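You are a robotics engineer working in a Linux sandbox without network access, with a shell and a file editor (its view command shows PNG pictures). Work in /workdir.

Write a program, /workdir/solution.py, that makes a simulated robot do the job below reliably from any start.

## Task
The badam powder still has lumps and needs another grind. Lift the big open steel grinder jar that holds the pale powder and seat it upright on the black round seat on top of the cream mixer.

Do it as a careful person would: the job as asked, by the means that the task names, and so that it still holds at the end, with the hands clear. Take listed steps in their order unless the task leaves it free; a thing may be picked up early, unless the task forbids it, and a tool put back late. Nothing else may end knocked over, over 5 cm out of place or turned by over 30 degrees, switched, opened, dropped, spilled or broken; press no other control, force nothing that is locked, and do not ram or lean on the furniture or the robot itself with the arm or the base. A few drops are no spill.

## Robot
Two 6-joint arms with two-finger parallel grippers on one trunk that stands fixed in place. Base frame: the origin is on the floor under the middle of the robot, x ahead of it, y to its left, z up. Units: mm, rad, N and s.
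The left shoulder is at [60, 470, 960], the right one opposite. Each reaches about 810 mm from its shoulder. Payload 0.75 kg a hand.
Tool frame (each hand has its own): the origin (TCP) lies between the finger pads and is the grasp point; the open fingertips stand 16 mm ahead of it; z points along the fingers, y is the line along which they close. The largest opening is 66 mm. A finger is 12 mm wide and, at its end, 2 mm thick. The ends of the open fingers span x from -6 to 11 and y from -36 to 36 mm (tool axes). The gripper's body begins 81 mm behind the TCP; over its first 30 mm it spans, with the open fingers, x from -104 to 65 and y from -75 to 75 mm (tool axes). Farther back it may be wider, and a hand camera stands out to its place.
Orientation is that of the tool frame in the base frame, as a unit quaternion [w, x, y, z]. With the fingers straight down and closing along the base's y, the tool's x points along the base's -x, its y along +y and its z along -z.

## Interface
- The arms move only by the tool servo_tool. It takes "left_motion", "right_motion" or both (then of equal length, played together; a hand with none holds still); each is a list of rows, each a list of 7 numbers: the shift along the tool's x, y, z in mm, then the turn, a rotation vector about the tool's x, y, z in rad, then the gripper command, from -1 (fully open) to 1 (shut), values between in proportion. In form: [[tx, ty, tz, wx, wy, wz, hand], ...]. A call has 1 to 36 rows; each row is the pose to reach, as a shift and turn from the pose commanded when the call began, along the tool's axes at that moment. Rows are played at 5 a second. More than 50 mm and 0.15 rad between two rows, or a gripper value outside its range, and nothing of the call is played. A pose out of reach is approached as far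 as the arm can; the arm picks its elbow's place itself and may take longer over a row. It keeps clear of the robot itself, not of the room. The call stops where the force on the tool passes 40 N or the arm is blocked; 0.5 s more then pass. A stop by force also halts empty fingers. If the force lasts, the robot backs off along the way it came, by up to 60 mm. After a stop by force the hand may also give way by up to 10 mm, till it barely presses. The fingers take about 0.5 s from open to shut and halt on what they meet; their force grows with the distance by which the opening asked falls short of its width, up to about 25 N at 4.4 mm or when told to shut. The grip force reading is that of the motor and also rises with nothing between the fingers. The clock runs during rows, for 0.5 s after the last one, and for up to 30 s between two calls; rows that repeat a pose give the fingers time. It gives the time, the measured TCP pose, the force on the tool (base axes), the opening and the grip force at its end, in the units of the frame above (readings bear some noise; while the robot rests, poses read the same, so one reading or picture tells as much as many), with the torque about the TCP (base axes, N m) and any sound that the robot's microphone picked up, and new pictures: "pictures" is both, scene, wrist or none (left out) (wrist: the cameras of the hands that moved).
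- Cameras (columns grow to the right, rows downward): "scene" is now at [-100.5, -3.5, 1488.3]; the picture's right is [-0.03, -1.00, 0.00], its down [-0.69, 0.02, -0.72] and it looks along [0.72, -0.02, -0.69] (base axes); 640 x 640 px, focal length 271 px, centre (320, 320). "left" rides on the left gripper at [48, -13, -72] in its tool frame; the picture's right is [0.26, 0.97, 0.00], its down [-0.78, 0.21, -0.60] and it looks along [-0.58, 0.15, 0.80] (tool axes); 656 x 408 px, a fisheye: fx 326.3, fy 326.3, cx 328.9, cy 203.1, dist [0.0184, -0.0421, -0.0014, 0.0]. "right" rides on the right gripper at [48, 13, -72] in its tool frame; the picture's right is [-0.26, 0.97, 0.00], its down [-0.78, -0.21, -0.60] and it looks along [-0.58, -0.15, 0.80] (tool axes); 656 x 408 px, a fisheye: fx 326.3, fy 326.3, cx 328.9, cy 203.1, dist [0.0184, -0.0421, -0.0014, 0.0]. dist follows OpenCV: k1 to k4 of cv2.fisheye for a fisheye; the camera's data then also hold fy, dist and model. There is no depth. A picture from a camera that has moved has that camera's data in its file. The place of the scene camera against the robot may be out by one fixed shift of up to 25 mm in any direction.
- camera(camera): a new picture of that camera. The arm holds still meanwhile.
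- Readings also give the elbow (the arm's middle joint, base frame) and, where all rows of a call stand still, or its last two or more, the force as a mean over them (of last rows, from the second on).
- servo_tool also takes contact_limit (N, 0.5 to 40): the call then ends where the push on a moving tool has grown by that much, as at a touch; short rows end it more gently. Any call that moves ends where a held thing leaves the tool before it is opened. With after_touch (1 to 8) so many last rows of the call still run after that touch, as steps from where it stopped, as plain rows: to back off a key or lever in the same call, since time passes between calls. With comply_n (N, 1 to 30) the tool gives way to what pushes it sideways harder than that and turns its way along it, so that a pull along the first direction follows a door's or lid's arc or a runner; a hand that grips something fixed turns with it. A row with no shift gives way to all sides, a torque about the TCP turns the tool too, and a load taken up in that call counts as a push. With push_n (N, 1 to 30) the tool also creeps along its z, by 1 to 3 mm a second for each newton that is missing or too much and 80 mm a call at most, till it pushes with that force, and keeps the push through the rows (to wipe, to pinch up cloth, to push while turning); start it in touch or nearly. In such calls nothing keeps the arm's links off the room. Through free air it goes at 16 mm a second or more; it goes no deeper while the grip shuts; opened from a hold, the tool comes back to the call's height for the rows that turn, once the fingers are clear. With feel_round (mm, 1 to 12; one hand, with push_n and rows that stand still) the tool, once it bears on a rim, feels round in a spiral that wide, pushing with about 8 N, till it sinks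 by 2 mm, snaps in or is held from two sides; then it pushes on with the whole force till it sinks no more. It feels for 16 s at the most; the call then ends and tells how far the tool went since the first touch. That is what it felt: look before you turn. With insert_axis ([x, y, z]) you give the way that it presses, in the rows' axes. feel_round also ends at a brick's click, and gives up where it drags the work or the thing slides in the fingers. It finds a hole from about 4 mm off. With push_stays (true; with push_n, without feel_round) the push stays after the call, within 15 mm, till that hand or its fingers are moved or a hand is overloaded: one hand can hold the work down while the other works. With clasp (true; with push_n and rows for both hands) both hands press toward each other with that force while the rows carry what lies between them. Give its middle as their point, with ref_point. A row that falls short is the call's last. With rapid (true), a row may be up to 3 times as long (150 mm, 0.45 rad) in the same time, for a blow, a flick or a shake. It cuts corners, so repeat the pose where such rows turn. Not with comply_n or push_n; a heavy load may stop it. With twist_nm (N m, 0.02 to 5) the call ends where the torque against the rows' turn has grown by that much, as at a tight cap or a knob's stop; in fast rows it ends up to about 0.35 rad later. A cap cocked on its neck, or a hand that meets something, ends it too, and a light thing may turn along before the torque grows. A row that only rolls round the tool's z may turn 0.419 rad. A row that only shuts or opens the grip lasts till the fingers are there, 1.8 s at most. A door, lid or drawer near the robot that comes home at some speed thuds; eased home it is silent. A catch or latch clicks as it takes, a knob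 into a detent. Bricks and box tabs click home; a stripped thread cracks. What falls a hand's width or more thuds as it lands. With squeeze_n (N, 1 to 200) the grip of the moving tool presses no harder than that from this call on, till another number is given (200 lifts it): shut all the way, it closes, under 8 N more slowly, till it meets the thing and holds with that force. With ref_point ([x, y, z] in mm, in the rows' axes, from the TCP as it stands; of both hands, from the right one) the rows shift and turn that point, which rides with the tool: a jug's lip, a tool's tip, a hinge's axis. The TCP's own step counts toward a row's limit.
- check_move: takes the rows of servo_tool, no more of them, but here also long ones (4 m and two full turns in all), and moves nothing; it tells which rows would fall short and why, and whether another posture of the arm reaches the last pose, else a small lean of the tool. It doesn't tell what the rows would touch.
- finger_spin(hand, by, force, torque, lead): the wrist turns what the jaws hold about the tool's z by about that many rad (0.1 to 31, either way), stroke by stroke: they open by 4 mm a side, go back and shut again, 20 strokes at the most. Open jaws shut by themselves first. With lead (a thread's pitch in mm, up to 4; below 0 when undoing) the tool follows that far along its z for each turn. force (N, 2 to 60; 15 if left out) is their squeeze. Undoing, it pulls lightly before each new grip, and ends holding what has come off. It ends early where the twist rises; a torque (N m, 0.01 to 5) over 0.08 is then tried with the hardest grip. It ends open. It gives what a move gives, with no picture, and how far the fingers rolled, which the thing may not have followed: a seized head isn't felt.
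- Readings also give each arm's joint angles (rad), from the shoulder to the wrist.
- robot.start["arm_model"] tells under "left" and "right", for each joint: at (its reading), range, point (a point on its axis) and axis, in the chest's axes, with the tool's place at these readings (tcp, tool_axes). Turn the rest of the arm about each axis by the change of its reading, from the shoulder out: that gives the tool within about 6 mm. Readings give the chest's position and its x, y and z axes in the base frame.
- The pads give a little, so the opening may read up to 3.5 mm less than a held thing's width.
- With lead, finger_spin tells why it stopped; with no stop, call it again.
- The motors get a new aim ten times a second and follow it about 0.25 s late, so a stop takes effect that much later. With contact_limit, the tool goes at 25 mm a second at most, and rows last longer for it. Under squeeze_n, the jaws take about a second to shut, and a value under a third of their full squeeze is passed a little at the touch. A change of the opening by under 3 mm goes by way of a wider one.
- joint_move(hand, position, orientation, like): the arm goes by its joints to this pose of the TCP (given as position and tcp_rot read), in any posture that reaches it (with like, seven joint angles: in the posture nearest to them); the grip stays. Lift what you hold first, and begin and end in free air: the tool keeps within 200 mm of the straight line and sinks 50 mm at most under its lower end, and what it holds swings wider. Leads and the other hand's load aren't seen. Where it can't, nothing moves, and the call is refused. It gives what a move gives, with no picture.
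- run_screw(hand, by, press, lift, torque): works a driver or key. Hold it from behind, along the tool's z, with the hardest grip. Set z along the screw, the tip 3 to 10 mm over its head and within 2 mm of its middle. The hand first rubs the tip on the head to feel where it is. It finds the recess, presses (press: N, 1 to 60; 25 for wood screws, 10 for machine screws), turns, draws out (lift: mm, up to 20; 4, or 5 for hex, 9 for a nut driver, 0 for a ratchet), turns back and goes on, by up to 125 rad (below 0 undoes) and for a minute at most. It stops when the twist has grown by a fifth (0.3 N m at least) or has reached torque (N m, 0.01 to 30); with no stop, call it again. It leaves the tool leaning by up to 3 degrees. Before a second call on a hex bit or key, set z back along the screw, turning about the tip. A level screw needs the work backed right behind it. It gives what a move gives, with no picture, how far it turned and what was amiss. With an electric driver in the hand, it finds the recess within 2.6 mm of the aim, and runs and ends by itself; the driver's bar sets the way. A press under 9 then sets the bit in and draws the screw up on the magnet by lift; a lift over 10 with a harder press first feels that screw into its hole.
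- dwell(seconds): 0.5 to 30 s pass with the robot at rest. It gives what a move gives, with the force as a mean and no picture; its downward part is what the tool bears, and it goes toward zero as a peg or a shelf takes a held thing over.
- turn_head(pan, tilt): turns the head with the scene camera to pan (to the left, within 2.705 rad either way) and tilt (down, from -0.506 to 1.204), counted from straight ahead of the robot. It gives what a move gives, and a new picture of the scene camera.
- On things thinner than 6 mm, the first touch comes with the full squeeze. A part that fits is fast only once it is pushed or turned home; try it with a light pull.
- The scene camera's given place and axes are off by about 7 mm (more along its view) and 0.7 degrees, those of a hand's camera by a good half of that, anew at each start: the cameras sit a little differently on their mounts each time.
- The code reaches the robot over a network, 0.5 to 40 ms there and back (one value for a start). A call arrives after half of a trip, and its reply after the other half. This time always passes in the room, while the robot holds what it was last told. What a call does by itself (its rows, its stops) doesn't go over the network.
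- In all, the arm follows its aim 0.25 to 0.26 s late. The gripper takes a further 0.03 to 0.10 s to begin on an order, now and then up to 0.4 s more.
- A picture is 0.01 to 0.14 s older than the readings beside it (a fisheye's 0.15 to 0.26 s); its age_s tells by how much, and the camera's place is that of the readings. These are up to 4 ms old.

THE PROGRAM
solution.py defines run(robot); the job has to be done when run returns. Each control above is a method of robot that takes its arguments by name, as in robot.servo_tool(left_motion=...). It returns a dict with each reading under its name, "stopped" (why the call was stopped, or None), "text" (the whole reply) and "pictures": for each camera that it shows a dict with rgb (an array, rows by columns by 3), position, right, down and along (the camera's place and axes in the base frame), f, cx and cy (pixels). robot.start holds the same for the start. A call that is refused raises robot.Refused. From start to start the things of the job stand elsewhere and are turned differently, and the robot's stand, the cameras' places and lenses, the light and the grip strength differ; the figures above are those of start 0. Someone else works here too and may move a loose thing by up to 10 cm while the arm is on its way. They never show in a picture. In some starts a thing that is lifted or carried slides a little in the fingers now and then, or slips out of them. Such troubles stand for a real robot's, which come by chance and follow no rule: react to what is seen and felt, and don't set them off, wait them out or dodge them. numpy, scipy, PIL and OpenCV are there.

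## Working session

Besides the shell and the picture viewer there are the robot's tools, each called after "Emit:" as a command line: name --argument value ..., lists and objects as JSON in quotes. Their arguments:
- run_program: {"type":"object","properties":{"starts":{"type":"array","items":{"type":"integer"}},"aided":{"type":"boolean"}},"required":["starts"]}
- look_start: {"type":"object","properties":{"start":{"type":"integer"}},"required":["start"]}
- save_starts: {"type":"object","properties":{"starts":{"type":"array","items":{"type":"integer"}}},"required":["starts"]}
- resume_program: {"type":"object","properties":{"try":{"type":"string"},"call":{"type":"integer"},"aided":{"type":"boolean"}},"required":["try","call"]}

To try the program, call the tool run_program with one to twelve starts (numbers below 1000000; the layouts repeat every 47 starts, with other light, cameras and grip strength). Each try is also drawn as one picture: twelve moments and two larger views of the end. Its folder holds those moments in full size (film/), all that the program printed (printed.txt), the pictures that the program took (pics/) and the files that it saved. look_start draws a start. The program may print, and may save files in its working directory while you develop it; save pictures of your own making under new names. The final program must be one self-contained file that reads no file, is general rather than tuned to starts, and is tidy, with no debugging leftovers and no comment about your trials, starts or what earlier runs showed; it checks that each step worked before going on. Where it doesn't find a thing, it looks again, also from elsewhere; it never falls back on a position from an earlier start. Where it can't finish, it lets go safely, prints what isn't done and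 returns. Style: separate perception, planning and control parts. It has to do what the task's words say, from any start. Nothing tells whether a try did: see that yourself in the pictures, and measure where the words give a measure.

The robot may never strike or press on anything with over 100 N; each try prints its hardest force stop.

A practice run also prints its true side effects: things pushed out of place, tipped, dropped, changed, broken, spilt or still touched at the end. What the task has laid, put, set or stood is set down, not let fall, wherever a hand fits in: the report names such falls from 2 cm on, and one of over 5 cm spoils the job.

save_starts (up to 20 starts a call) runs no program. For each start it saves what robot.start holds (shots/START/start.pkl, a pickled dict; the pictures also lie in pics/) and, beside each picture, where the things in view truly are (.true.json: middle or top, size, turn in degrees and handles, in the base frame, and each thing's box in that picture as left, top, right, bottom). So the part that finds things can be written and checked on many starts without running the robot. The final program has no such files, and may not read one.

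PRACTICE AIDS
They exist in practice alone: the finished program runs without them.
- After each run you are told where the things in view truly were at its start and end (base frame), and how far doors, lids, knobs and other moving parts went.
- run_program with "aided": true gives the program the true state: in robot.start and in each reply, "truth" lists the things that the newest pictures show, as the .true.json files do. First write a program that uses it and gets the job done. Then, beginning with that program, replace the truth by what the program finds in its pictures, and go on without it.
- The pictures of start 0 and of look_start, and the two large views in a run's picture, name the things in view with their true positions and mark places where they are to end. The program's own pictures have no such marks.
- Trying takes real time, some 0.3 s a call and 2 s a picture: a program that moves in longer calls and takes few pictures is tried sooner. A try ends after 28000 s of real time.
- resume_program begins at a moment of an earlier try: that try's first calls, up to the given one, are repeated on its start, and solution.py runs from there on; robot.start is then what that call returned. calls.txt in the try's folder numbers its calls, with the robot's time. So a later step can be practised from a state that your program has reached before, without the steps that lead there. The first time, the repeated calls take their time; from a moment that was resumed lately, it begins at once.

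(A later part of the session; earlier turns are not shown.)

```bash
cd /workdir; cat src/p5_debug.py; cat runs/025_start2/full.txt | cut -c1-220; ls runs/025_start2
```

```text
import json, time
np.set_printoptions(precision=1,suppress=True,linewidth=200)
DBG={}; LOG=[]; FULL=open('full.txt','w'); SPY=[]
def fmt(x):
    if isinstance(x,Body): return 'Body(%s tilt %s)'%(x.origin,np.degrees(righting(x.axes[:,2]))[:2])
    if isinstance(x,Arm): return '%s@%s w%.1f'%(x.hand,x.pose[0],x.opening)
    if isinstance(x,np.ndarray) and x.shape==(3,3): return 'rot%s'%np.degrees(rotvec_of(x))
    if isinstance(x,tuple): return '('+' '.join(fmt(y) for y in x)+')'
    if isinstance(x,float): return '%.1f'%x
    return str(x)
def NOTE(tag,*a):
    s=SPY[0]; line='%d t%.0f %s '%(s.n,s.t,tag)+' '.join(fmt(x) for x in a)+' '+str({k:round(float(x),2) for k,x in DBG.items()})+s.true(); DBG.clear()
    print(line,file=FULL,flush=True)
    if LOG and LOG[-1]['tag']=='?': LOG[-1]['tag']=tag; json.dump(LOG,open('log.json','w'))
class Spy:
    def __init__(s,r): s.r=r; s.start=r.start; s.T={}; s.n=0; s.t=0; s.note(r.start); s.Refused=r.Refused
    def note(s,d):
        for t in d.get('truth',[]): s.T[t['name']]=t
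        s.pin=any(t['name']=='big grinder jar lid pin' for t in d.get('truth',[])); s.fresh=any(t['name']=='big grinder jar' for t in d.get('truth',[]))
    def true(s):
        t=s.T.get('big grinder jar')
        return '' if not t else ' | T%s %s yaw %.0f tilt %s'%('' if s.fresh else 'old',np.array(t['centre'])-26.5*heading(t['yaw'])-73*UP,t['yaw'],t['tilt'])
    def __getattr__(s,k):
        def f(**kw):
            d=getattr(s.r,k)(**kw); s.n+=1; s.note(d); s.t=d.get('time',s.t)
            if k=='servo_tool':
                h='left' if 'left_motion' in kw else 'right'
                print('   ',s.n,h[0],'t%.0f'%d['time'],np.array(d[h+'_position']),'F',np.array(d[h+'_wrist_force']).round(),'w',d[h+'_grip_width'],s.true(),d['stopped'] or '',file=FULL,flush=True)
            else:
                LOG.append(dict(call=s.n,camera=kw.get('camera','scene'),tag='?',T=dict(s.T),fresh=s.fresh,pin=s.pin)); json.dump(LOG,open('log.json','w'))
            return d
        return f
_run=run; _init=Trouble.__init__
def _told(s,*a): _init(s,*a); NOTE('TROUBLE',*a)
Trouble.__init__=_told
def run(robot):
    SPY.append(Spy(robot)); _run(SPY[0]); NOTE('end')
    1 l t2 [ 292.3  348.9 1108. ] F [ 2. -2. -0.] w 66.1  | T [469.9  19.6 760. ] yaw -112 tilt 0 
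    2 r t5 [ 291.3 -349.1 1108.6] F [7. 5. 9.] w 66.1  | T [469.9  19.6 760. ] yaw -112 tilt 0 
    4 l t9 [ 372.2  113.1 1063. ] F [-6.  7. -7.] w 66.1  | T [469.9  19.6 760. ] yaw -112 tilt 0 
5 t9 rim left@[ 372.1  113.4 1062.9] w66.1 [465.1  16.  907.1] rot[-0.1 -0.8  0. ] {'mscore': 0.37, 'mmet': 0.94, 'score': 0.57, 'met': 1.0} | T [469.9  19.6 760. ] yaw -112 tilt 0
6 t10 located ([465.1  16. ] -110.0) ([522.7 263.1] 0.7) 249.0 {'hbest': 0.21, 'hrival': 0.09, 'mscore': 0.36, 'mmet': 0.98, 'score': 0.57, 'met': 0.93} | T [469.9  19.6 760. ] yaw -112 tilt 0
6 t10 plan left (171.7 1 20.0) [343.7 113.1] 0.0 True {} | T [469.9  19.6 760. ] yaw -112 tilt 0
    7 l t14 [400.9  47.2 962.2] F [-6.  6. -5.] w 66.1  | T [469.9  19.6 760. ] yaw -112 tilt 0 
8 t14 rim left@[400.5  47.5 962.1] w66.1 [468.   14.9 906. ] rot[ 0.7 -0.5  0. ] {'met': 0.87} | T [469.9  19.6 760. ] yaw -112 tilt 0
    9 l t17 [405.8  47.2 944.4] F [-2.  3. -3.] w 66.1  | T [469.9  19.6 760. ] yaw -112 tilt 0 
    10 l t19 [406.8  24.7 886.7] F [-0. -0. -0.] w 66.1  | T [469.9  19.6 760. ] yaw -112 tilt 0 
10 t19 straddle left@[406.9  24.9 887. ] w66.1 [405.6  23.9 887. ] {} | T [469.9  19.6 760. ] yaw -112 tilt 0
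    11 l t22 [408.8  26.1 886.8] F [ 3. -2. -1.] w 3.2  | T [466.4  20.4 760. ] yaw -113 tilt 0 
    12 l t28 [285.4 120.4 886.4] F [ 4. -5.  0.] w 2.9  | T [343.  111.6 760. ] yaw -117 tilt 0 
12 t28 slid left@[285.5 120.5 886.2] w2.9 [282.8 121.6 887. ] {} | T [343.  111.6 760. ] yaw -117 tilt 0
    13 r t31 [ 245.6 -146.6  968.3] F [-1.  3. -2.] w 66.1  | T [343.  111.6 760. ] yaw -117 tilt 0 
14 t31 standing Body([352.  110.2 747.9] tilt [4.  0.6]) Body([348.9 110.8 761.3] tilt [0. 0.]) {'met': 0.78} | T [343.  111.6 760. ] yaw -117 tilt 0
    15 l t34 [286.8 120.  909.9] F [  8. -10.  -7.] w 2.9  | T [349.8 111.2 790. ] yaw -114 tilt 6 
16 t34 jar Body([363.  106.6 794.8] tilt [0.4 6.4]) Body([347.9 111.2 784.3] tilt [-0.2 -0.5]) 20.9 {'met': 0.66} | T [349.8 111.2 790. ] yaw -114 tilt 6
    17 l t38 [ 286.4  122.9 1089. ] F [ 0. -0. -9.] w 2.9  | T [344.9 117.6 961. ] yaw -112 tilt 2 
18 t38 jar Body([343.9 106.4 968.5] tilt [-2.5 -0.5]) Body([348.5 112.3 964.5] tilt [-0.5 -0.6]) 25.5 {'met': 0.94} | T [344.9 117.6 961. ] yaw -112 tilt 2
    19 r t42 [ 288.8 -350.2 1108.6] F [-3. -1. -4.] w 66.1  | T [344.9 117.6 962. ] yaw -112 tilt 2 
    20 l t47 [ 457.7  270.5 1081.9] F [  2.   1. -10.] w 2.9  | T [514.8 281.4 954. ] yaw -96 tilt 3 
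    21 r t51 [263.5 157.1 967.9] F [2. 7. 1.] w 66.1  | T [514.8 281.4 955. ] yaw -96 tilt 2 
    23 r t54 [376.5  27.7 965.1] F [6. 9. 1.] w 66.1  | T [514.8 281.4 956. ] yaw -96 tilt 2 
24 t54 jar Body([507.6 271.6 955.3] tilt [ 1.9 -0.9]) Body([518.9 266.7 964.6] tilt [-0.5 -0.4]) 16.7 {'met': 0.9} | T [514.8 281.4 956. ] yaw -96 tilt 2
    25 l t58 [ 472.2  257.5 1068.6] F [  0.  -0. -10.] w 2.9  | T [529.3 271.4 941. ] yaw -95 tilt 1 
    26 l t60 [ 472.4  255.6 1070.9] F [ 7. -3. -6.] w 2.9  | T [529.8 268.4 944. ] yaw -96 tilt 0 
27 t60 jar Body([523.8 261.3 943.6] tilt [ 0.4 -0.6]) Body([523.8 261.3 942.8] tilt [ 0.  -0.2]) 17.8 {'met': 0.84} | T [529.8 268.4 944. ] yaw -96 tilt 0
    28 l t64 [ 473.6  256.2 1036.8] F [12. -4.  2.] w 3.2  | T [531.3 269.4 910. ] yaw -95 tilt 0 
29 t64 jar Body([525.2 262.4 910.1] tilt [-0.2 -0.2]) Body([527.  262.7 910.7] tilt [0.2 0.5]) 17.7 {'met': 0.81} | T [531.3 269.4 910. ] yaw -95 tilt 0
    30 l t66 [ 472.3  256.5 1037.2] F [ 6. -2.  6.] w 3.2  | T [530.3 269.4 911. ] yaw -95 tilt 1 
    31 l t68 [ 472.8  255.9 1037.5] F [-3.  1. -4.] w 65.5  | T [530.3 269.4 910. ] yaw -95 tilt 0 
    32 l t71 [ 460.2  278.6 1099. ] F [ 2. -1. -0.] w 65.5  | T [530.3 269.4 910. ] yaw -95 tilt 0 
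    33 l t74 [ 291.9  349.9 1107.3] F [ 2. -0. -1.] w 65.5  | T [530.3 269.4 910. ] yaw -95 tilt 0 
    35 r t77 [265.6 157.3 968.5] F [ -3. -21.  -6.] w 66.1  | T [530.3 269.4 910. ] yaw -95 tilt 0 
36 t77 final Body([524.7 262.4 910.6] tilt [-0.7  0.2]) Body([524.2 262.5 910. ] tilt [0. 0.]) {'met': 0.85} | T [530.3 269.4 910. ] yaw -95 tilt 0
    37 r t83 [ 291.8 -350.1 1104.7] F [ 2. -1. -4.] w 66.1  | T [530.3 269.4 910. ] yaw -95 tilt 0 
37 t83 end  {} | T [530.3 269.4 910. ] yaw -95 tilt 0
calls.txt
film
film.png
full.txt
log.json
pics
printed.txt
solution.py
```

Emit:
run_program --starts '[3,6,14,1,8,0]' --aided true

```text
start 3: the program ran to its end; ended at 102 s after 46 calls; force stops 0; side effects: none; picture: runs/026_start3/film.png
truly, at the start (base frame, mm): big grinder jar middle [419.0, -34.0, 833.0], turned -149.0 degrees; mixer jar seat top [530.0, 220.0, 910.0], turned 90.0 degrees; big grinder jar lid pin middle [363.0, -65.0, 903.0], slid to -0.0 (shut 0.0, open 3.0); mixer seat pin middle [462.0, 220.0, 910.0], slid to -0.0 (shut 0.0, open 3.0); mixer motor coupler middle [530.0, 220.0, 932.0], turned to -0.0 degrees (shut 0.0, open 360.0); mixer grinder middle [532.0, 220.0, 847.0], turned 90.0 degrees; flour sieve middle [365.0, -285.0, 784.0], turned 90.0 degrees; mixer grinder cord middle [451.0, 468.0, 784.0]; mixer grinder plug middle [500.0, 608.0, 930.0], turned 0.0 degrees
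truly, at the end (base frame, mm): big grinder jar middle [515.0, 200.0, 983.0], turned -129.0 degrees; big grinder jar lid pin middle [473.0, 152.0, 1053.0], slid to -0.0 (shut 0.0, open 3.0); mixer seat pin middle [462.0, 220.0, 907.0], slid to 3.0 (shut 0.0, open 3.0); steel milk jug middle [366.0, -441.0, 828.0], turned -120.0 degrees; mixer motor coupler middle [530.0, 220.0, 932.0], turned to 0.0 degrees (shut 0.0, open 360.0); flour sieve middle [365.0, -285.0, 784.0], turned 90.0 degrees; spice pot lid middle [355.0, -610.0, 844.0], turned 90.0 degrees; mixer grinder plug middle [500.0, 608.0, 930.0], turned 0.0 degrees; mixer grinder middle [532.0, 220.0, 847.0], turned 90.0 degrees; mixer grinder cord middle [451.0, 468.0, 784.0]; spice pot middle [355.0, -610.0, 804.0], turned 90.0 degrees; storage jar lid middle [360.0, -720.0, 879.0], turned 95.0 degrees; socket switch middle [600.0, 610.0, 930.0], turned to 9.0 degrees (shut -9.0, open 9.0)
truly, parts that move: big grinder jar lid pin slides from 0 (shut) to 3 (open) mm: -0 at the start, -0 to -0 on the way, -0 at the end; mixer seat pin slides from 0 (shut) to 3 (open) mm: -0 at the start, -0 to 3 on the way, 3 at the end; mixer motor coupler turns from 0 (shut) to 360 (open) degrees: -0 at the start, -0 to -0 on the way, 0 at the end; socket switch turns from -9 (shut) to 9 (open) degrees: 9 at the start, 9 to 9 on the way, 9 at the end; dial turns from 0 (shut) to 355 (open) degrees: 0 at the start, 0 to 0 on the way, 0 at the end
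The jar is seated on the mixer.

start 6: the program ran to its end; ended at 83 s after 37 calls; force stops 0; side effects: none; picture: runs/026_start6/film.png
truly, at the start (base frame, mm): big grinder jar middle [496.0, 38.0, 833.0], turned 58.0 degrees; mixer jar seat top [580.0, 270.0, 910.0], turned 90.0 degrees; mixer seat pin middle [512.0, 270.0, 910.0], slid to -0.0 (shut 0.0, open 3.0); mixer motor coupler middle [580.0, 270.0, 932.0], turned to -0.0 degrees (shut 0.0, open 360.0); mixer grinder middle [582.0, 270.0, 847.0], turned 90.0 degrees; flour sieve middle [415.0, -235.0, 784.0], turned 90.0 degrees; mixer grinder cord middle [501.0, 519.0, 784.0]; mixer grinder plug middle [550.0, 658.0, 930.0], turned 0.0 degrees
truly, at the end (base frame, mm): big grinder jar middle [583.0, 297.0, 983.0], turned 87.0 degrees; big grinder jar lid pin middle [588.0, 361.0, 1053.0], slid to -0.0 (shut 0.0, open 3.0); steel milk jug middle [416.0, -391.0, 828.0], turned -120.0 degrees; spice pot lid middle [405.0, -560.0, 844.0], turned 90.0 degrees; flour sieve middle [415.0, -235.0, 784.0], turned 90.0 degrees; spice pot middle [405.0, -560.0, 804.0], turned 90.0 degrees; mixer grinder middle [582.0, 270.0, 847.0], turned 90.0 degrees; storage jar lid middle [410.0, -670.0, 879.0], turned 95.0 degrees; mixer grinder cord middle [501.0, 519.0, 784.0]; mixer grinder plug middle [550.0, 658.0, 930.0], turned 0.0 degrees
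truly, parts that move: mixer seat pin slides from 0 (shut) to 3 (open) mm: -0 at the start, -0 to -0 on the way, -0 at the end; mixer motor coupler turns from 0 (shut) to 360 (open) degrees: -0 at the start, -0 to -0 on the way, 0 at the end; big grinder jar lid pin slides from 0 (shut) to 3 (open) mm: -0 at the start, -0 to -0 on the way, -0 at the end; dial turns from 0 (shut) to 355 (open) degrees: 0 at the start, 0 to 0 on the way, 0 at the end; socket switch turns from -9 (shut) to 9 (open) degrees: 9 at the start, 9 to 9 on the way, 9 at the end
The jar is seated on the mixer.

start 14: the program ran to its end; ended at 116 s after 51 calls; force stops 0; side effects: none; picture: runs/026_start14/film.png
truly, at the start (base frame, mm): big grinder jar middle [518.0, -6.0, 833.0], turned 85.0 degrees; mixer jar seat top [580.0, 220.0, 910.0], turned 90.0 degrees; mixer seat pin middle [512.0, 220.0, 910.0], slid to -0.0 (shut 0.0, open 3.0); mixer motor coupler middle [580.0, 220.0, 932.0], turned to -0.0 degrees (shut 0.0, open 360.0); mixer grinder middle [582.0, 220.0, 847.0], turned 90.0 degrees; flour sieve middle [415.0, -285.0, 784.0], turned 90.0 degrees
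truly, at the end (base frame, mm): big grinder jar middle [564.0, 243.0, 983.0], turned 127.0 degrees; big grinder jar lid pin middle [527.0, 295.0, 1053.0], slid to -0.0 (shut 0.0, open 3.0); steel milk jug middle [416.0, -441.0, 828.0], turned -120.0 degrees; flour sieve middle [415.0, -285.0, 784.0], turned 90.0 degrees; spice pot lid middle [405.0, -610.0, 844.0], turned 90.0 degrees; mixer grinder plug middle [550.0, 608.0, 930.0], turned 0.0 degrees; mixer grinder cord middle [501.0, 469.0, 784.0]; mixer grinder middle [582.0, 220.0, 847.0], turned 90.0 degrees; spice pot middle [405.0, -610.0, 804.0], turned 90.0 degrees
truly, parts that move: mixer seat pin slides from 0 (shut) to 3 (open) mm: -0 at the start, -0 to -0 on the way, -0 at the end; mixer motor coupler turns from 0 (shut) to 360 (open) degrees: -0 at the start, -0 to -0 on the way, 0 at the end; big grinder jar lid pin slides from 0 (shut) to 3 (open) mm: -0 at the start, -0 to -0 on the way, -0 at the end; dial turns from 0 (shut) to 355 (open) degrees: 0 at the start, 0 to 0 on the way, 0 at the end; socket switch turns from -9 (shut) to 9 (open) degrees: 9 at the start, 9 to 9 on the way, 9 at the end
The jar is seated on the mixer.

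start 1: the program ran to its end; ended at 119 s after 53 calls; force stops 0; side effects: none; picture: runs/026_start1/film.png
truly, at the start (base frame, mm): big grinder jar middle [534.0, 33.0, 833.0], turned 135.0 degrees; mixer jar seat top [580.0, 270.0, 910.0], turned 90.0 degrees; mixer seat pin middle [512.0, 270.0, 910.0], slid to -0.0 (shut 0.0, open 3.0); mixer motor coupler middle [580.0, 270.0, 932.0], turned to -0.0 degrees (shut 0.0, open 360.0); mixer grinder middle [582.0, 270.0, 847.0], turned 90.0 degrees; flour sieve middle [415.0, -235.0, 784.0], turned 90.0 degrees; mixer grinder cord middle [501.0, 518.0, 784.0]; mixer grinder plug middle [550.0, 658.0, 930.0], turned 0.0 degrees
truly, at the end (base frame, mm): big grinder jar middle [554.0, 263.0, 983.0], turned -169.0 degrees; big grinder jar lid pin middle [491.0, 252.0, 1053.0], slid to -0.0 (shut 0.0, open 3.0); mixer seat pin middle [512.0, 270.0, 907.0], slid to 3.0 (shut 0.0, open 3.0); steel milk jug middle [416.0, -391.0, 828.0], turned -120.0 degrees; spice pot lid middle [405.0, -560.0, 844.0], turned 90.0 degrees; flour sieve middle [415.0, -235.0, 784.0], turned 90.0 degrees; spice pot middle [405.0, -560.0, 804.0], turned 90.0 degrees; mixer grinder middle [582.0, 270.0, 847.0], turned 90.0 degrees; storage jar lid middle [410.0, -670.0, 879.0], turned 95.0 degrees; mixer grinder cord middle [501.0, 518.0, 784.0]; storage jar middle [410.0, -670.0, 821.0], turned 95.0 degrees
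truly, parts that move: mixer seat pin slides from 0 (shut) to 3 (open) mm: -0 at the start, -0 to 3 on the way, 3 at the end; mixer motor coupler turns from 0 (shut) to 360 (open) degrees: -0 at the start, -0 to -0 on the way, 0 at the end; big grinder jar lid pin slides from 0 (shut) to 3 (open) mm: -0 at the start, -0 to -0 on the way, -0 at the end; socket switch turns from -9 (shut) to 9 (open) degrees: 9 at the start, 9 to 9 on the way, 9 at the end; dial turns from 0 (shut) to 355 (open) degrees: 0 at the start, 0 to 0 on the way, 0 at the end
The jar is seated on the mixer.

start 8: the program ran to its end; ended at 123 s after 55 calls; force stops 0; side effects: none; picture: runs/026_start8/film.png
truly, at the start (base frame, mm): big grinder jar middle [616.0, -99.0, 833.0], turned -136.0 degrees; mixer jar seat top [530.0, 270.0, 910.0], turned 90.0 degrees; storage jar lid middle [360.0, -670.0, 879.0], turned 95.0 degrees; storage jar lid middle [365.0, -800.0, 879.0], turned 105.0 degrees; spice pot lid middle [355.0, -560.0, 844.0], turned 90.0 degrees; storage jar middle [360.0, -670.0, 821.0], turned 95.0 degrees; storage jar middle [365.0, -800.0, 821.0], turned 105.0 degrees; spice pot middle [355.0, -560.0, 804.0], turned 90.0 degrees; mixer motor coupler middle [530.0, 270.0, 932.0], turned to -0.0 degrees (shut 0.0, open 360.0); pistachio bowl middle [510.0, -670.0, 777.0], turned 90.0 degrees; cardamom bowl middle [475.0, -565.0, 774.0], turned 90.0 degrees; husk bowl middle [515.0, -775.0, 774.0], turned 90.0 degrees; steel milk jug middle [366.0, -391.0, 828.0], turned -120.0 degrees; almond bowl middle [585.0, -570.0, 783.0], turned 90.0 degrees; mixer grinder middle [532.0, 270.0, 847.0], turned 90.0 degrees; steel mixing bowl middle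 [505.0, -900.0, 798.0], turned 90.0 degrees
truly, at the end (base frame, mm): big grinder jar middle [522.0, 243.0, 983.0], turned -105.0 degrees; big grinder jar lid pin middle [504.0, 182.0, 1053.0], slid to -0.0 (shut 0.0, open 3.0); steel milk jug middle [366.0, -391.0, 828.0], turned -120.0 degrees; spice pot lid middle [355.0, -560.0, 844.0], turned 90.0 degrees; flour sieve middle [365.0, -235.0, 784.0], turned 90.0 degrees; mixer grinder middle [532.0, 270.0, 847.0], turned 90.0 degrees; spice pot middle [355.0, -560.0, 804.0], turned 90.0 degrees; mixer grinder cord middle [451.0, 518.0, 784.0]; storage jar lid middle [360.0, -670.0, 879.0], turned 95.0 degrees; mixer grinder plug middle [500.0, 658.0, 930.0], turned 0.0 degrees; cardamom bowl middle [475.0, -565.0, 774.0], turned 90.0 degrees; storage jar middle [360.0, -670.0, 821.0], turned 95.0 degrees
truly, parts that move: mixer motor coupler turns from 0 (shut) to 360 (open) degrees: -0 at the start, -0 to 127.9 on the way, 127.9 at the end; mixer seat pin slides from 0 (shut) to 3 (open) mm: -0 at the start, -0 to -0 on the way, -0 at the end; big grinder jar lid pin slides from 0 (shut) to 3 (open) mm: -0 at the start, -0 to -0 on the way, -0 at the end; mixer speed dial turns from 0 (shut) to 120 (open) degrees: 0 at the start, 0 to 0 on the way, 0 at the end; dial turns from 0 (shut) to 355 (open) degrees: 0 at the start, 0 to 0 on the way, 0 at the end; socket switch turns from -9 (shut) to 9 (open) degrees: 9 at the start, 9 to 9 on the way, 9 at the end
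The jar is seated on the mixer.

start 0: the program ran to its end; ended at 88 s after 40 calls; force stops 0; side effects: none; picture: runs/026_start0/film.png
truly, at the start (base frame, mm): big grinder jar middle [484.0, -57.0, 833.0], turned -60.0 degrees; mixer jar seat top [580.0, 220.0, 910.0], turned 90.0 degrees; mixer motor coupler middle [580.0, 220.0, 932.0], turned to -0.0 degrees (shut 0.0, open 360.0); mixer grinder middle [582.0, 220.0, 847.0], turned 90.0 degrees; flour sieve middle [415.0, -285.0, 784.0], turned 90.0 degrees
truly, at the end (base frame, mm): big grinder jar middle [605.0, 206.0, 984.0], turned -37.0 degrees; steel milk jug middle [416.0, -441.0, 828.0], turned -120.0 degrees; mixer seat pin middle [512.0, 220.0, 909.0], slid to 1.0 (shut 0.0, open 3.0); flour sieve middle [415.0, -285.0, 784.0], turned 90.0 degrees; mixer motor coupler middle [580.0, 220.0, 932.0], turned to -7.0 degrees (shut 0.0, open 360.0); spice pot lid middle [405.0, -610.0, 844.0], turned 90.0 degrees; mixer grinder plug middle [550.0, 608.0, 930.0], turned 0.0 degrees; mixer grinder cord middle [501.0, 468.0, 784.0]; big grinder jar lid pin middle [656.0, 167.0, 1053.0], slid to -0.0 (shut 0.0, open 3.0); spice pot middle [405.0, -610.0, 804.0], turned 90.0 degrees; mixer grinder middle [582.0, 220.0, 847.0], turned 90.0 degrees; storage jar lid middle [410.0, -720.0, 879.0], turned 95.0 degrees
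truly, parts that move: mixer motor coupler turns from 0 (shut) to 360 (open) degrees: -0 at the start, -7 to -0 on the way, -7 at the end; mixer seat pin slides from 0 (shut) to 3 (open) mm: -0 at the start, -0 to 2.1 on the way, 1 at the end; big grinder jar lid pin slides from 0 (shut) to 3 (open) mm: -0 at the start, -0 to -0 on the way, -0 at the end; socket switch turns from -9 (shut) to 9 (open) degrees: 9 at the start, 9 to 9 on the way, 9 at the end; dial turns from 0 (shut) to 355 (open) degrees: 0 at the start, 0 to 0 on the way, 0 at the end
The jar is seated on the mixer.
```

```bash
cd /workdir; for s in 3 14; do echo == $s; grep -v '^    ' runs/026_start$s/full.txt | cut -c1-230; cat runs/026_start$s/printed.txt; done
```

```text
== 3
5 t10 rim left@[ 363.4   98.7 1063.8] w66.1 [440.9  -8.6 905.2] rot[-3.4 -0.2  0. ] {'mscore': 0.41, 'mmet': 1.0, 'score': 0.57, 'met': 0.95} | T [441.7 -20.4 760. ] yaw -149 tilt 0
6 t11 located ([440.9  -8.6] -150.0) ([528.  233.2] -0.1) 252.0 {'hbest': 0.24, 'hrival': -0.08, 'mscore': 0.41, 'mmet': 0.87, 'score': 0.56, 'met': 0.95} | T [441.7 -20.4 760. ] yaw -149 tilt 0
6 t11 plan left (88.5 -1 20.0) [336.  113.2] 0.0 True {} | T [441.7 -20.4 760. ] yaw -149 tilt 0
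8 t15 rim left@[421.8  59.9 963.1] w66.1 [441.6 -16.3 903.8] rot[-3.3 -0.2  0. ] {'met': 0.9} | T [441.7 -20.4 760. ] yaw -149 tilt 0
10 t20 straddle left@[443.8  45.2 885.2] w66.1 [443.2  46.7 884.8] {} | T [441.7 -20.4 760. ] yaw -149 tilt 0
12 t28 slid left@[339.6 171.7 885.1] w4.1 [337.9 172.3 884.8] {} | T [334.9 107.2 760. ] yaw -150 tilt 0
14 t32 standing Body([342.8 103.6 759.7] tilt [ 0.4 -5.7]) Body([339.1 107.2 760.3] tilt [0. 0.]) {'met': 0.7} | T [334.9 107.2 760. ] yaw -150 tilt 0
16 t34 jar Body([342.   96.4 794.5] tilt [-1.5  4.1]) Body([340.9 107.2 786.2] tilt [-0.2  0.1]) 29.3 {'met': 0.61} | T [336.8 103.6 787. ] yaw -154 tilt 4
18 t39 jar Body([339.2 101.2 966.9] tilt [-2.2  1.6]) Body([338.5 110.  964.7] tilt [-0.6  0. ]) 34.3 {'met': 0.91} | T [338.2 117.8 959. ] yaw -156 tilt 2
24 t54 jar Body([510.3 255.4 955.9] tilt [3.5 0.9]) Body([522.5 232.8 964.9] tilt [-0.7 -0.1]) 20.6 {'met': 0.7} | T [511.8 253.  957. ] yaw -124 tilt 3
27 t61 jar Body([528.5 228.8 945.8] tilt [-0.3  0.1]) Body([529.  228.5 946.9] tilt [0.2 0.2]) 20.1 {'met': 0.94} | T [530.8 221.  945. ] yaw -124 tilt 0
29 t65 jar Body([534.2 226.1 936.9] tilt [1.9 1.2]) Body([541.6 228.4 938.1] tilt [1.6 3.9]) 20.0 {'met': 0.76} | T [534.3 220.9 936. ] yaw -128 tilt 3
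34 t74 jar Body([526.9 227.5 967. ] tilt [1.  0.5]) Body([528.7 229.1 970. ] tilt [0.1 0.1]) 16.1 {'met': 0.63} | T [530.7 222.6 967. ] yaw -129 tilt 0
36 t78 jar Body([530.4 230.2 944.8] tilt [-1.1 -0.6]) Body([529.1 228.  944.7] tilt [-0.1  0.1]) 17.3 {'met': 0.92} | T [533.7 220.6 944. ] yaw -129 tilt 1
38 t82 jar Body([529.5 227.4 911.3] tilt [0.4 0.6]) Body([529.5 228.  910.4] tilt [0.1 0.5]) 17.9 {'met': 0.94} | T [531.7 220.6 911. ] yaw -129 tilt 1
45 t97 final Body([528.5 227.5 909.7] tilt [ 1.  -0.5]) Body([528.3 229.4 910. ] tilt [0. 0.]) {'met': 0.85} | T [531.7 220.6 910. ] yaw -129 tilt 0
46 t102 end  {} | T [531.7 220.6 910. ] yaw -129 tilt 0
The jar is seated on the mixer.
== 14
5 t9 rim left@[ 376.7  112.  1058.7] w65.9 [514.8 -27.8 907.2] rot[-0.6 -1.2  0. ] {'mscore': 0.4, 'mmet': 0.98, 'score': 0.55, 'met': 0.97} | T [515.7 -32.4 760. ] yaw 85 tilt 0
6 t11 located ([514.8 -27.8] 84.0) ([580.2 225.3] -0.6) 249.0 {'hbest': 0.89, 'hrival': 0.13, 'mscore': 0.31, 'mmet': 0.84, 'score': 0.55, 'met': 1.0} | T [515.7 -32.4 760. ] yaw 85 tilt 0
6 t11 plan right (-185.8 -1 20.0) [421.2 -14.7] 30.0 False {} | T [515.7 -32.4 760. ] yaw 85 tilt 0
9 t18 rim right@[444.8 -44.4 961.1] w65.9 [518.8 -32.4 905.6] rot[ 0.6 -1.3  0. ] {'met': 0.88} | T [515.7 -32.4 760. ] yaw 85 tilt 0
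11 t23 straddle right@[456.  -25.  883.8] w65.9 [456.1 -26.1 886.6] {} | T [515.7 -32.4 760. ] yaw 85 tilt 0
13 t32 slid right@[371.5 -45.6 885.1] w3.2 [365.7 -42.9 886.6] {} | T [425.2 -22.  760. ] yaw 115 tilt 0
19 t44 rim left@[ 333.1   88.4 1061.8] w65.9 [427.7 -17.3 908.3] rot[-0.8 -1.4  0. ] {'mscore': 0.4, 'mmet': 1.0, 'score': 0.5, 'met': 0.98} | T [425.2 -22.  760. ] yaw 115 tilt 0
20 t46 located ([427.7 -17.3] 113.0) ([582.2 224.6] -0.2) 249.0 {'hbest': 0.53, 'hrival': 0.02, 'mscore': 0.27, 'mmet': 0.81, 'score': 0.5, 'met': 0.93} | T [425.2 -22.  760. ] yaw 115 tilt 0
20 t46 plan left (177.0 1 20.0) [393.2 134.6] 0.0 True {} | T [425.2 -22.  760. ] yaw 115 tilt 0
22 t49 rim left@[361.8   7.2 962.3] w65.9 [429.7 -20.2 907.6] rot[-0.5 -1.9  0. ] {'met': 0.89} | T [425.2 -22.  760. ] yaw 115 tilt 0
25 t55 straddle left@[367.9 -15.1 890.3] w65.9 [366.8 -16.9 888.6] {} | T [425.2 -22.  760. ] yaw 115 tilt 0
27 t64 slid left@[330.6 134.2 889.8] w3.8 [331.4 136.4 888.6] {} | T [388.1 124.1 760. ] yaw 110 tilt 0
29 t67 standing Body([394.4 126.3 753.9] tilt [ 1.  -1.3]) Body([394.3 129.5 764.7] tilt [0. 0.]) {'met': 0.77} | T [388.1 124.1 760. ] yaw 110 tilt 0
31 t70 jar Body([407.1 130.3 791.7] tilt [3.9 2.9]) Body([395.1 129.3 789.1] tilt [ 0.2 -0.1]) 18.0 {'met': 0.83} | T [394.8 124.8 789. ] yaw 114 tilt 5
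33 t74 jar Body([392.2 126.2 969.6] tilt [-3.7  0.5]) Body([392.7 130.5 964.4] tilt [-0.2 -0.6]) 22.1 {'met': 0.96} | T [385.2 120.  964. ] yaw 115 tilt 3
39 t90 jar Body([575.4 226.9 961.2] tilt [0.8 0.4]) Body([577.4 225.8 968. ] tilt [-0.3 -0.1]) 14.9 {'met': 0.92} | T [571.6 224.6 961. ] yaw 126 tilt 1
41 t93 jar Body([582.6 225.1 943.9] tilt [-0.6 -0.4]) Body([582.5 225.  944.1] tilt [-0.2 -0.3]) 14.8 {'met': 0.94} | T [579.6 221.6 944. ] yaw 126 tilt 1
43 t97 jar Body([582.8 223.4 910.4] tilt [0.1 0.2]) Body([583.5 223.7 910.8] tilt [-0.   0.4]) 14.7 {'met': 0.9} | T [579.9 221.8 910. ] yaw 127 tilt 0
50 t111 final Body([582.9 224.1 909.9] tilt [ 0.1 -0.3]) Body([583.3 223.2 910. ] tilt [0. 0.]) {'met': 0.93} | T [579.9 221.8 910. ] yaw 127 tilt 0
51 t116 end  {} | T [579.9 221.8 910. ] yaw 127 tilt 0
The jar is seated on the mixer.
```

```bash
cd /workdir; for s in 8 0; do echo == $s; cat runs/026_start$s/full.txt | cut -c1-230; done
```

```text
== 8
    1 l t3 [ 290.4  347.3 1108.4] F [ 4. -3.  6.] w 66.1  | T [635.1 -80.6 760. ] yaw -136 tilt 0 
    2 r t6 [ 290.8 -351.  1108. ] F [-2. -2. -6.] w 66.1  | T [635.1 -80.6 760. ] yaw -136 tilt 0 
    4 l t10 [ 402.1  133.9 1060.6] F [-1.  2. -0.] w 66.1  | T [635.1 -80.6 760. ] yaw -136 tilt 0 
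5 t10 rim left@[ 401.9  133.7 1060.7] w66.1 [625.8 -80.6 920.5] rot[2.  0.5 0. ] {'mscore': 0.42, 'mmet': 0.99, 'score': 0.57, 'met': 0.98} | T [635.1 -80.6 760. ] yaw -136 tilt 0
6 t12 located ([625.8 -80.6] -132.0) ([524.  274.6] -0.9) 255.0 {'hbest': 0.41, 'hrival': 0.0, 'mscore': 0.41, 'mmet': 0.91, 'score': 0.57, 'met': 0.94} | T [635.1 -80.6 760. ] yaw -136 tilt 0
6 t12 plan right (-235.5 -1 50.0) [419.   34.6] 0.0 False {} | T [635.1 -80.6 760. ] yaw -136 tilt 0
    7 l t15 [ 290.2  348.  1106.8] F [-1.  0. -3.] w 66.1  | T [635.1 -80.6 760. ] yaw -136 tilt 0 
    8 r t18 [547.3 -55.5 962.1] F [-5. -5. -2.] w 66.1  | T [635.1 -80.6 760. ] yaw -136 tilt 0 
9 t18 rim right@[547.7 -55.8 961.7] w66.1 [639.1 -80.1 905.1] rot[ 1.4 -0.7  0. ] {'met': 0.8} | T [635.1 -80.6 760. ] yaw -136 tilt 0
    10 r t21 [561.4 -54.7 943.7] F [-3. -2. -1.] w 66.1  | T [635.1 -80.6 760. ] yaw -136 tilt 0 
    11 r t24 [602.4 -28.1 900.3] F [-14. -13.  -2.] w 66.1  | T [635.1 -80.6 760. ] yaw -136 tilt 0 
11 t24 straddle right@[602.3 -27.5 899.9] w66.1 [603.3 -28.2 898.1] {} | T [635.1 -80.6 760. ] yaw -136 tilt 0
    12 r t26 [603.9 -28.9 900.9] F [6. 6. 1.] w 4.2  | T [637.1 -78.6 760. ] yaw -133 tilt 0 
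    13 r t32 [397.5  83.1 903.6] F [ 2. -0.  0.] w 3.8  | T [428.7  35.7 760. ] yaw -132 tilt 0 
13 t32 slid right@[397.4  83.6 904.2] w3.8 [389.9  86.7 898.1] {} | T [428.7  35.7 760. ] yaw -132 tilt 0
    14 r t34 [391.9  86.3 903.6] F [-3. -8. -2.] w 66.1  | T [428.7  35.7 760. ] yaw -132 tilt 0 
    15 r t37 [346.5  58.4 955. ] F [4. 8. 0.] w 66.1  | T [428.7  35.7 760. ] yaw -132 tilt 0 
    16 r t40 [ 290.1 -350.8 1108.3] F [-2.  1. -5.] w 66.1  | T [428.7  35.7 760. ] yaw -132 tilt 0 
    18 l t44 [ 341.9  129.  1061.6] F [-2.  4. -4.] w 66.1  | T [428.7  35.7 760. ] yaw -132 tilt 0 
19 t44 rim left@[ 342.4  129.2 1061. ] w66.1 [421.2  26.8 914.5] rot[ 2.4 -0.   0. ] {'mscore': 0.42, 'mmet': 1.0, 'score': 0.56, 'met': 0.97} | T [428.7  35.7 760. ] yaw -132 tilt 0
20 t46 located ([421.2  26.8] -129.0) ([524.7 263.1] -1.0) 255.0 {'hbest': 0.28, 'hrival': -0.14, 'mscore': 0.4, 'mmet': 0.85, 'score': 0.57, 'met': 0.92} | T [428.7  35.7 760. ] yaw -132 tilt 0
20 t46 plan left (99.2 -1 20.0) [339.7 128.1] 0.0 True {} | T [428.7  35.7 760. ] yaw -132 tilt 0
    21 l t50 [388.6  89.9 962.3] F [-0.  4. -2.] w 66.1  | T [428.7  35.7 760. ] yaw -132 tilt 0 
22 t50 rim left@[388.8  90.2 962.4] w66.1 [426.   34.5 909.9] rot[ 2.7 -1.3  0. ] {'met': 0.97} | T [428.7  35.7 760. ] yaw -132 tilt 0
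    23 l t52 [394.4  98.8 946.5] F [ 2. -3. -1.] w 66.1  | T [428.7  35.7 760. ] yaw -132 tilt 0 
    24 l t54 [396.  100.8 949.5] F [ 0. -1. -1.] w 66.1  | T [428.7  35.7 760. ] yaw -132 tilt 0 
    25 l t56 [416.1  97.8 891.8] F [ 1. -2. -1.] w 66.1  | T [428.7  35.7 760. ] yaw -132 tilt 0 
25 t56 straddle left@[415.9  97.2 892.9] w66.1 [416.   96.7 890.9] {} | T [428.7  35.7 760. ] yaw -132 tilt 0
    26 l t59 [415.8  96.7 892.2] F [ 1. -1. -0.] w 3.0  | T [428.4  38.  760. ] yaw -131 tilt 0 
    27 l t65 [333.9 193.7 892.1] F [ 5. -6. -0.] w 2.7  | T [350.  135.3 760. ] yaw -130 tilt 0 
27 t65 slid left@[334.  194.2 891.8] w2.7 [332.  194.1 890.9] {} | T [350.  135.3 760. ] yaw -130 tilt 0
    28 r t68 [ 240.9 -126.7  967.1] F [-1.  5. -0.] w 66.1  | T [350.  135.3 760. ] yaw -130 tilt 0 
29 t68 standing Body([342.1 149.2 745. ] tilt [ 3.6 -1.7]) Body([345.4 131.1 766.9] tilt [0. 0.]) {'met': 0.63} | T [350.  135.3 760. ] yaw -130 tilt 0
    30 l t71 [334.8 193.2 916.2] F [ 3. -4. -9.] w 3.0  | T [347.7 129.7 789. ] yaw -132 tilt 5 
31 t71 jar Body([345.8 112.4 796.5] tilt [4.  1.6]) Body([345.3 133.1 789.7] tilt [-0.6  0.1]) 19.4 {'met': 0.49} | T [347.7 129.7 789. ] yaw -132 tilt 5
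    32 l t75 [ 337.4  204.5 1089.4] F [  1.  -1. -10.] w 3.0  | T [350.4 149.  956. ] yaw -131 tilt 1 
33 t75 jar Body([342.  129.7 970.7] tilt [-3.4 -0.1]) Body([344.1 133.4 963.4] tilt [-0.7 -0.3]) 30.6 {'met': 0.84} | T [350.4 149.  956. ] yaw -131 tilt 1
    34 r t79 [ 289.5 -351.6 1107.8] F [-4. -3. -9.] w 66.1  | T [351.4 149.  957. ] yaw -131 tilt 1 
    35 l t84 [ 482.4  340.9 1081.6] F [ -3.   1. -11.] w 3.4  | T [520.  295.8 936. ] yaw -103 tilt 4 
    36 r t88 [268.  163.  969.3] F [ 3. 16.  3.] w 66.1  | T [520.  295.8 936. ] yaw -103 tilt 5 
    38 r t91 [379.6  30.7 966.3] F [ 3.  6. -1.] w 66.1  | T [520.  296.8 936. ] yaw -103 tilt 5 
39 t91 jar Body([519.8 299.5 938.9] tilt [-4.8  1.1]) Body([520.8 270.1 967.9] tilt [-0.6  0.1]) 4.1 {'met': 0.69} | T [520.  296.8 936. ] yaw -103 tilt 5
    40 l t95 [ 492.1  322.4 1084.3] F [ -4.   1. -14.] w 3.8  | T [527.4 272.7 941. ] yaw -104 tilt 1 
41 t95 jar Body([525.5 273.3 941. ] tilt [-1.2 -0.4]) Body([526.1 270.4 942.8] tilt [-0.8 -0.1]) 2.8 {'met': 0.79} | T [527.4 272.7 941. ] yaw -104 tilt 1
    42 l t97 [ 493.1  321.3 1085.9] F [10. -2. -3.] w 3.8  | T [528.4 270.7 943. ] yaw -104 tilt 1 
43 t97 jar Body([526.8 272.  942.6] tilt [-0.8 -0.3]) Body([527.6 271.1 943.3] tilt [-0.9  0.1]) 2.3 {'met': 0.79} | T [528.4 270.7 943. ] yaw -104 tilt 1
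    44 l t100 [ 493.2  320.6 1086.7] F [ 6. -3. -4.] w 3.8  | T [528.4 269.7 944. ] yaw -104 tilt 1 
45 t100 jar Body([527.8 270.2 943.8] tilt [-0.5  0.1]) Body([527.1 270.1 944.2] tilt [-0.6  0.2]) 1.8 {'met': 0.81} | T [528.4 269.7 944. ] yaw -104 tilt 1
    46 l t104 [ 494.5  320.6 1052.5] F [ 7. -1. -3.] w 3.8  | T [528.9 268.6 911. ] yaw -105 tilt 0 
47 t104 jar Body([528.5 267.8 909.8] tilt [-0.7  0.5]) Body([530.  270.5 909.6] tilt [-0.5  0.5]) 2.2 {'met': 0.8} | T [528.9 268.6 911. ] yaw -105 tilt 0
    48 l t107 [ 494.7  322.  1052.1] F [ 1. -0.  1.] w 3.8  | T [528.9 268.6 911. ] yaw -105 tilt 1 
    49 l t109 [ 494.4  322.3 1052.2] F [-2.  1. -3.] w 65.7  | T [528.9 268.6 910. ] yaw -105 tilt 0 
    50 l t111 [ 470.   330.  1113.7] F [-2.  2. -3.] w 65.7  | T [528.9 268.6 910. ] yaw -105 tilt 0 
    51 l t115 [ 291.3  349.9 1109. ] F [ 4. -1.  4.] w 65.7  | T [528.9 268.6 910. ] yaw -105 tilt 0 
    53 r t118 [267.3 161.2 968.3] F [ -2. -16.  -6.] w 66.1  | T [528.9 268.6 910. ] yaw -105 tilt 0 
54 t118 final Body([527.6 266.  910.3] tilt [-0.8  0.6]) Body([527.1 266.9 910. ] tilt [0. 0.]) {'met': 0.83} | T [528.9 268.6 910. ] yaw -105 tilt 0
    55 r t123 [ 290.1 -350.2 1107.9] F [-2.  1. -5.] w 66.1  | T [528.9 268.6 910. ] yaw -105 tilt 0 
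55 t123 end  {} | T [528.9 268.6 910. ] yaw -105 tilt 0
== 0
    1 l t2 [ 292.3  350.4 1108. ] F [ 3. -1.  2.] w 66.0  | T [470.8 -34.1 760. ] yaw -60 tilt 0 
    2 r t5 [ 289.2 -348.5 1108.7] F [3. 1. 4.] w 66.0  | T [470.8 -34.1 760. ] yaw -60 tilt 0 
    4 l t10 [ 360.3   96.6 1062. ] F [-0.  2. -2.] w 66.0  | T [470.8 -34.1 760. ] yaw -60 tilt 0 
5 t10 rim left@[ 359.9   96.4 1062.5] w66.0 [475.3 -17.5 910.3] rot[-0.1 -3.   0. ] {'mscore': 0.35, 'mmet': 1.0, 'score': 0.53, 'met': 0.99} | T [470.8 -34.1 760. ] yaw -60 tilt 0
6 t11 located ([475.3 -17.5] -58.0) ([584.1 236.7] 0.0) 246.0 {'hbest': 0.52, 'hrival': 0.01, 'mscore': 0.25, 'mmet': 0.82, 'score': 0.54, 'met': 0.88} | T [470.8 -34.1 760. ] yaw -60 tilt 0
6 t11 plan left (90.4 -1 20.0) [398.1 116.7] 0.0 True {} | T [470.8 -34.1 760. ] yaw -60 tilt 0
    7 l t15 [452.1  49.4 964.9] F [-10.  12.  -5.] w 66.0  | T [470.8 -34.1 760. ] yaw -60 tilt 0 
8 t15 rim left@[452.2  49.9 964.8] w66.0 [476.4 -26.6 907.6] rot[ 0.9 -2.2  0. ] {'met': 0.86} | T [470.8 -34.1 760. ] yaw -60 tilt 0
    9 l t17 [456.5  41.6 949.6] F [-1.  1. -2.] w 66.0  | T [470.8 -34.1 760. ] yaw -60 tilt 0 
    10 l t20 [475.3  38.2 886.8] F [-0. -1. -1.] w 66.0  | T [470.8 -34.1 760. ] yaw -60 tilt 0 
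10 t20 straddle left@[475.5  38.  887.1] w66.0 [475.9  36.4 888.6] {} | T [470.8 -34.1 760. ] yaw -60 tilt 0
    11 l t22 [475.7  37.1 887.1] F [  9. -10.   1.] w 3.0  | T [469.  -28.4 760. ] yaw -63 tilt 0 
    12 l t28 [399.4 172.5 887. ] F [ 5. -4. -0.] w 2.8  | T [392.4 106.8 760. ] yaw -64 tilt 0 
12 t28 slid left@[399.5 172.3 887. ] w2.8 [398.2 175.2 888.6] {} | T [392.4 106.8 760. ] yaw -64 tilt 0
    13 r t32 [ 296.3 -150.1  966.1] F [1. 3. 2.] w 66.0  | T [392.4 106.8 760. ] yaw -64 tilt 0 
14 t32 standing Body([404.2  97.7 766.7] tilt [2.6 0.5]) Body([400.4 108.  762.2] tilt [0. 0.]) {'met': 0.78} | T [392.4 106.8 760. ] yaw -64 tilt 0
    15 l t34 [399.7 171.4 910.6] F [ 4. -5. -6.] w 4.5  | T [388.4 106.1 784. ] yaw -71 tilt 2 
16 t34 jar Body([396.8 106.1 786.5] tilt [0.2 1.4]) Body([400.5 109.1 784.5] tilt [-0.6  0.2]) 20.3 {'met': 0.6} | T [388.4 106.1 784. ] yaw -71 tilt 2
    17 l t39 [ 407.3  172.8 1088.7] F [ -0.   1. -12.] w 4.8  | T [394.4 109.1 960. ] yaw -71 tilt 1 
18 t39 jar Body([395.4  98.3 969.6] tilt [-4.6  2.2]) Body([400.  110.2 962.8] tilt [-0.9 -0.3]) 33.1 {'met': 0.88} | T [394.4 109.1 960. ] yaw -71 tilt 1
    19 r t42 [ 289.9 -348.9 1107.5] F [-4. -2. -6.] w 66.0  | T [395.4 109.1 961. ] yaw -71 tilt 1 
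    20 l t47 [ 548.3  314.1 1075.1] F [ 6. -1. -7.] w 4.8  | T [570.1 251.3 953. ] yaw -38 tilt 3 
    21 r t51 [326.  126.6 966.2] F [ -5. -19.  -4.] w 66.0  | T [570.1 252.3 954. ] yaw -38 tilt 3 
    23 r t54 [436.5  -5.  960.5] F [ 6.  6. -0.] w 66.0  | T [570.1 252.3 954. ] yaw -38 tilt 3 
24 t54 jar Body([573.9 259.8 954.8] tilt [2.2 0.3]) Body([579.2 236.4 963.1] tilt [-0.8 -0.4]) 21.3 {'met': 0.88} | T [570.1 252.3 954. ] yaw -38 tilt 3
    25 l t58 [ 560.3  284.1 1067.7] F [12. -4. -2.] w 4.8  | T [581.8 223.9 936. ] yaw -37 tilt 1 
26 t58 jar Body([580.9 233.5 937.8] tilt [-0.4 -1.6]) Body([584.3 235.9 944.1] tilt [-0.4 -0.1]) 15.5 {'met': 0.76} | T [581.8 223.9 936. ] yaw -37 tilt 1
    27 l t61 [ 561.6  284.8 1065.5] F [18. -9. -2.] w 4.8  | T [583.8 224.9 934. ] yaw -37 tilt 1 
    28 l t63 [ 561.2  283.9 1066.3] F [19. -8. -4.] w 4.8  | T [583.8 223.9 936. ] yaw -37 tilt 0 
    29 l t65 [ 561.3  283.7 1067.9] F [24. -9. -2.] w 4.8  | T [583.8 222.9 938. ] yaw -37 tilt 0 
30 t65 jar Body([586.9 231.9 938.8] tilt [ 0.2 -0.1]) Body([585.4 232.7 939.1] tilt [-0.3 -0.4]) 14.8 {'met': 0.83} | T [583.8 222.9 938. ] yaw -37 tilt 0
    31 l t69 [ 558.8  284.3 1045. ] F [13. -4. -2.] w 4.8  | T [581.8 222.9 916. ] yaw -37 tilt 1 
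32 t69 jar Body([585.4 231.4 916.6] tilt [0.6 0.7]) Body([585.7 231.7 916.2] tilt [0.4 0.8]) 14.9 {'met': 0.72} | T [581.8 222.9 916. ] yaw -37 tilt 1
    33 l t72 [ 557.6  284.4 1041.2] F [ 2. -0. -2.] w 4.2  | T [580.8 222.9 912. ] yaw -37 tilt 1 
    34 l t74 [ 559.2  282.9 1041.8] F [ 5. -3.  2.] w 66.0  | T [583.8 221.9 911. ] yaw -37 tilt 1 
    35 l t76 [ 530.9  286.2 1113.1] F [-1. -0. -3.] w 66.0  | T [583.8 221.9 911. ] yaw -37 tilt 1 
    36 l t80 [ 289.5  348.8 1115.3] F [ 3. -3.  2.] w 66.0  | T [583.8 221.9 911. ] yaw -37 tilt 1 
    38 r t83 [325.7 127.3 966.2] F [ -4. -21.  -5.] w 66.0  | T [583.8 221.9 911. ] yaw -37 tilt 1 
39 t83 final Body([585.3 233.3 911.6] tilt [ 0.5 -1.4]) Body([584.6 232.2 910. ] tilt [0. 0.]) {'met': 0.77} | T [583.8 221.9 911. ] yaw -37 tilt 1
    40 r t88 [ 291.  -349.3 1105.7] F [-3.  1. -5.] w 66.0  | T [583.8 221.9 911. ] yaw -37 tilt 1 
40 t88 end  {} | T [583.8 221.9 911. ] yaw -37 tilt 1
```

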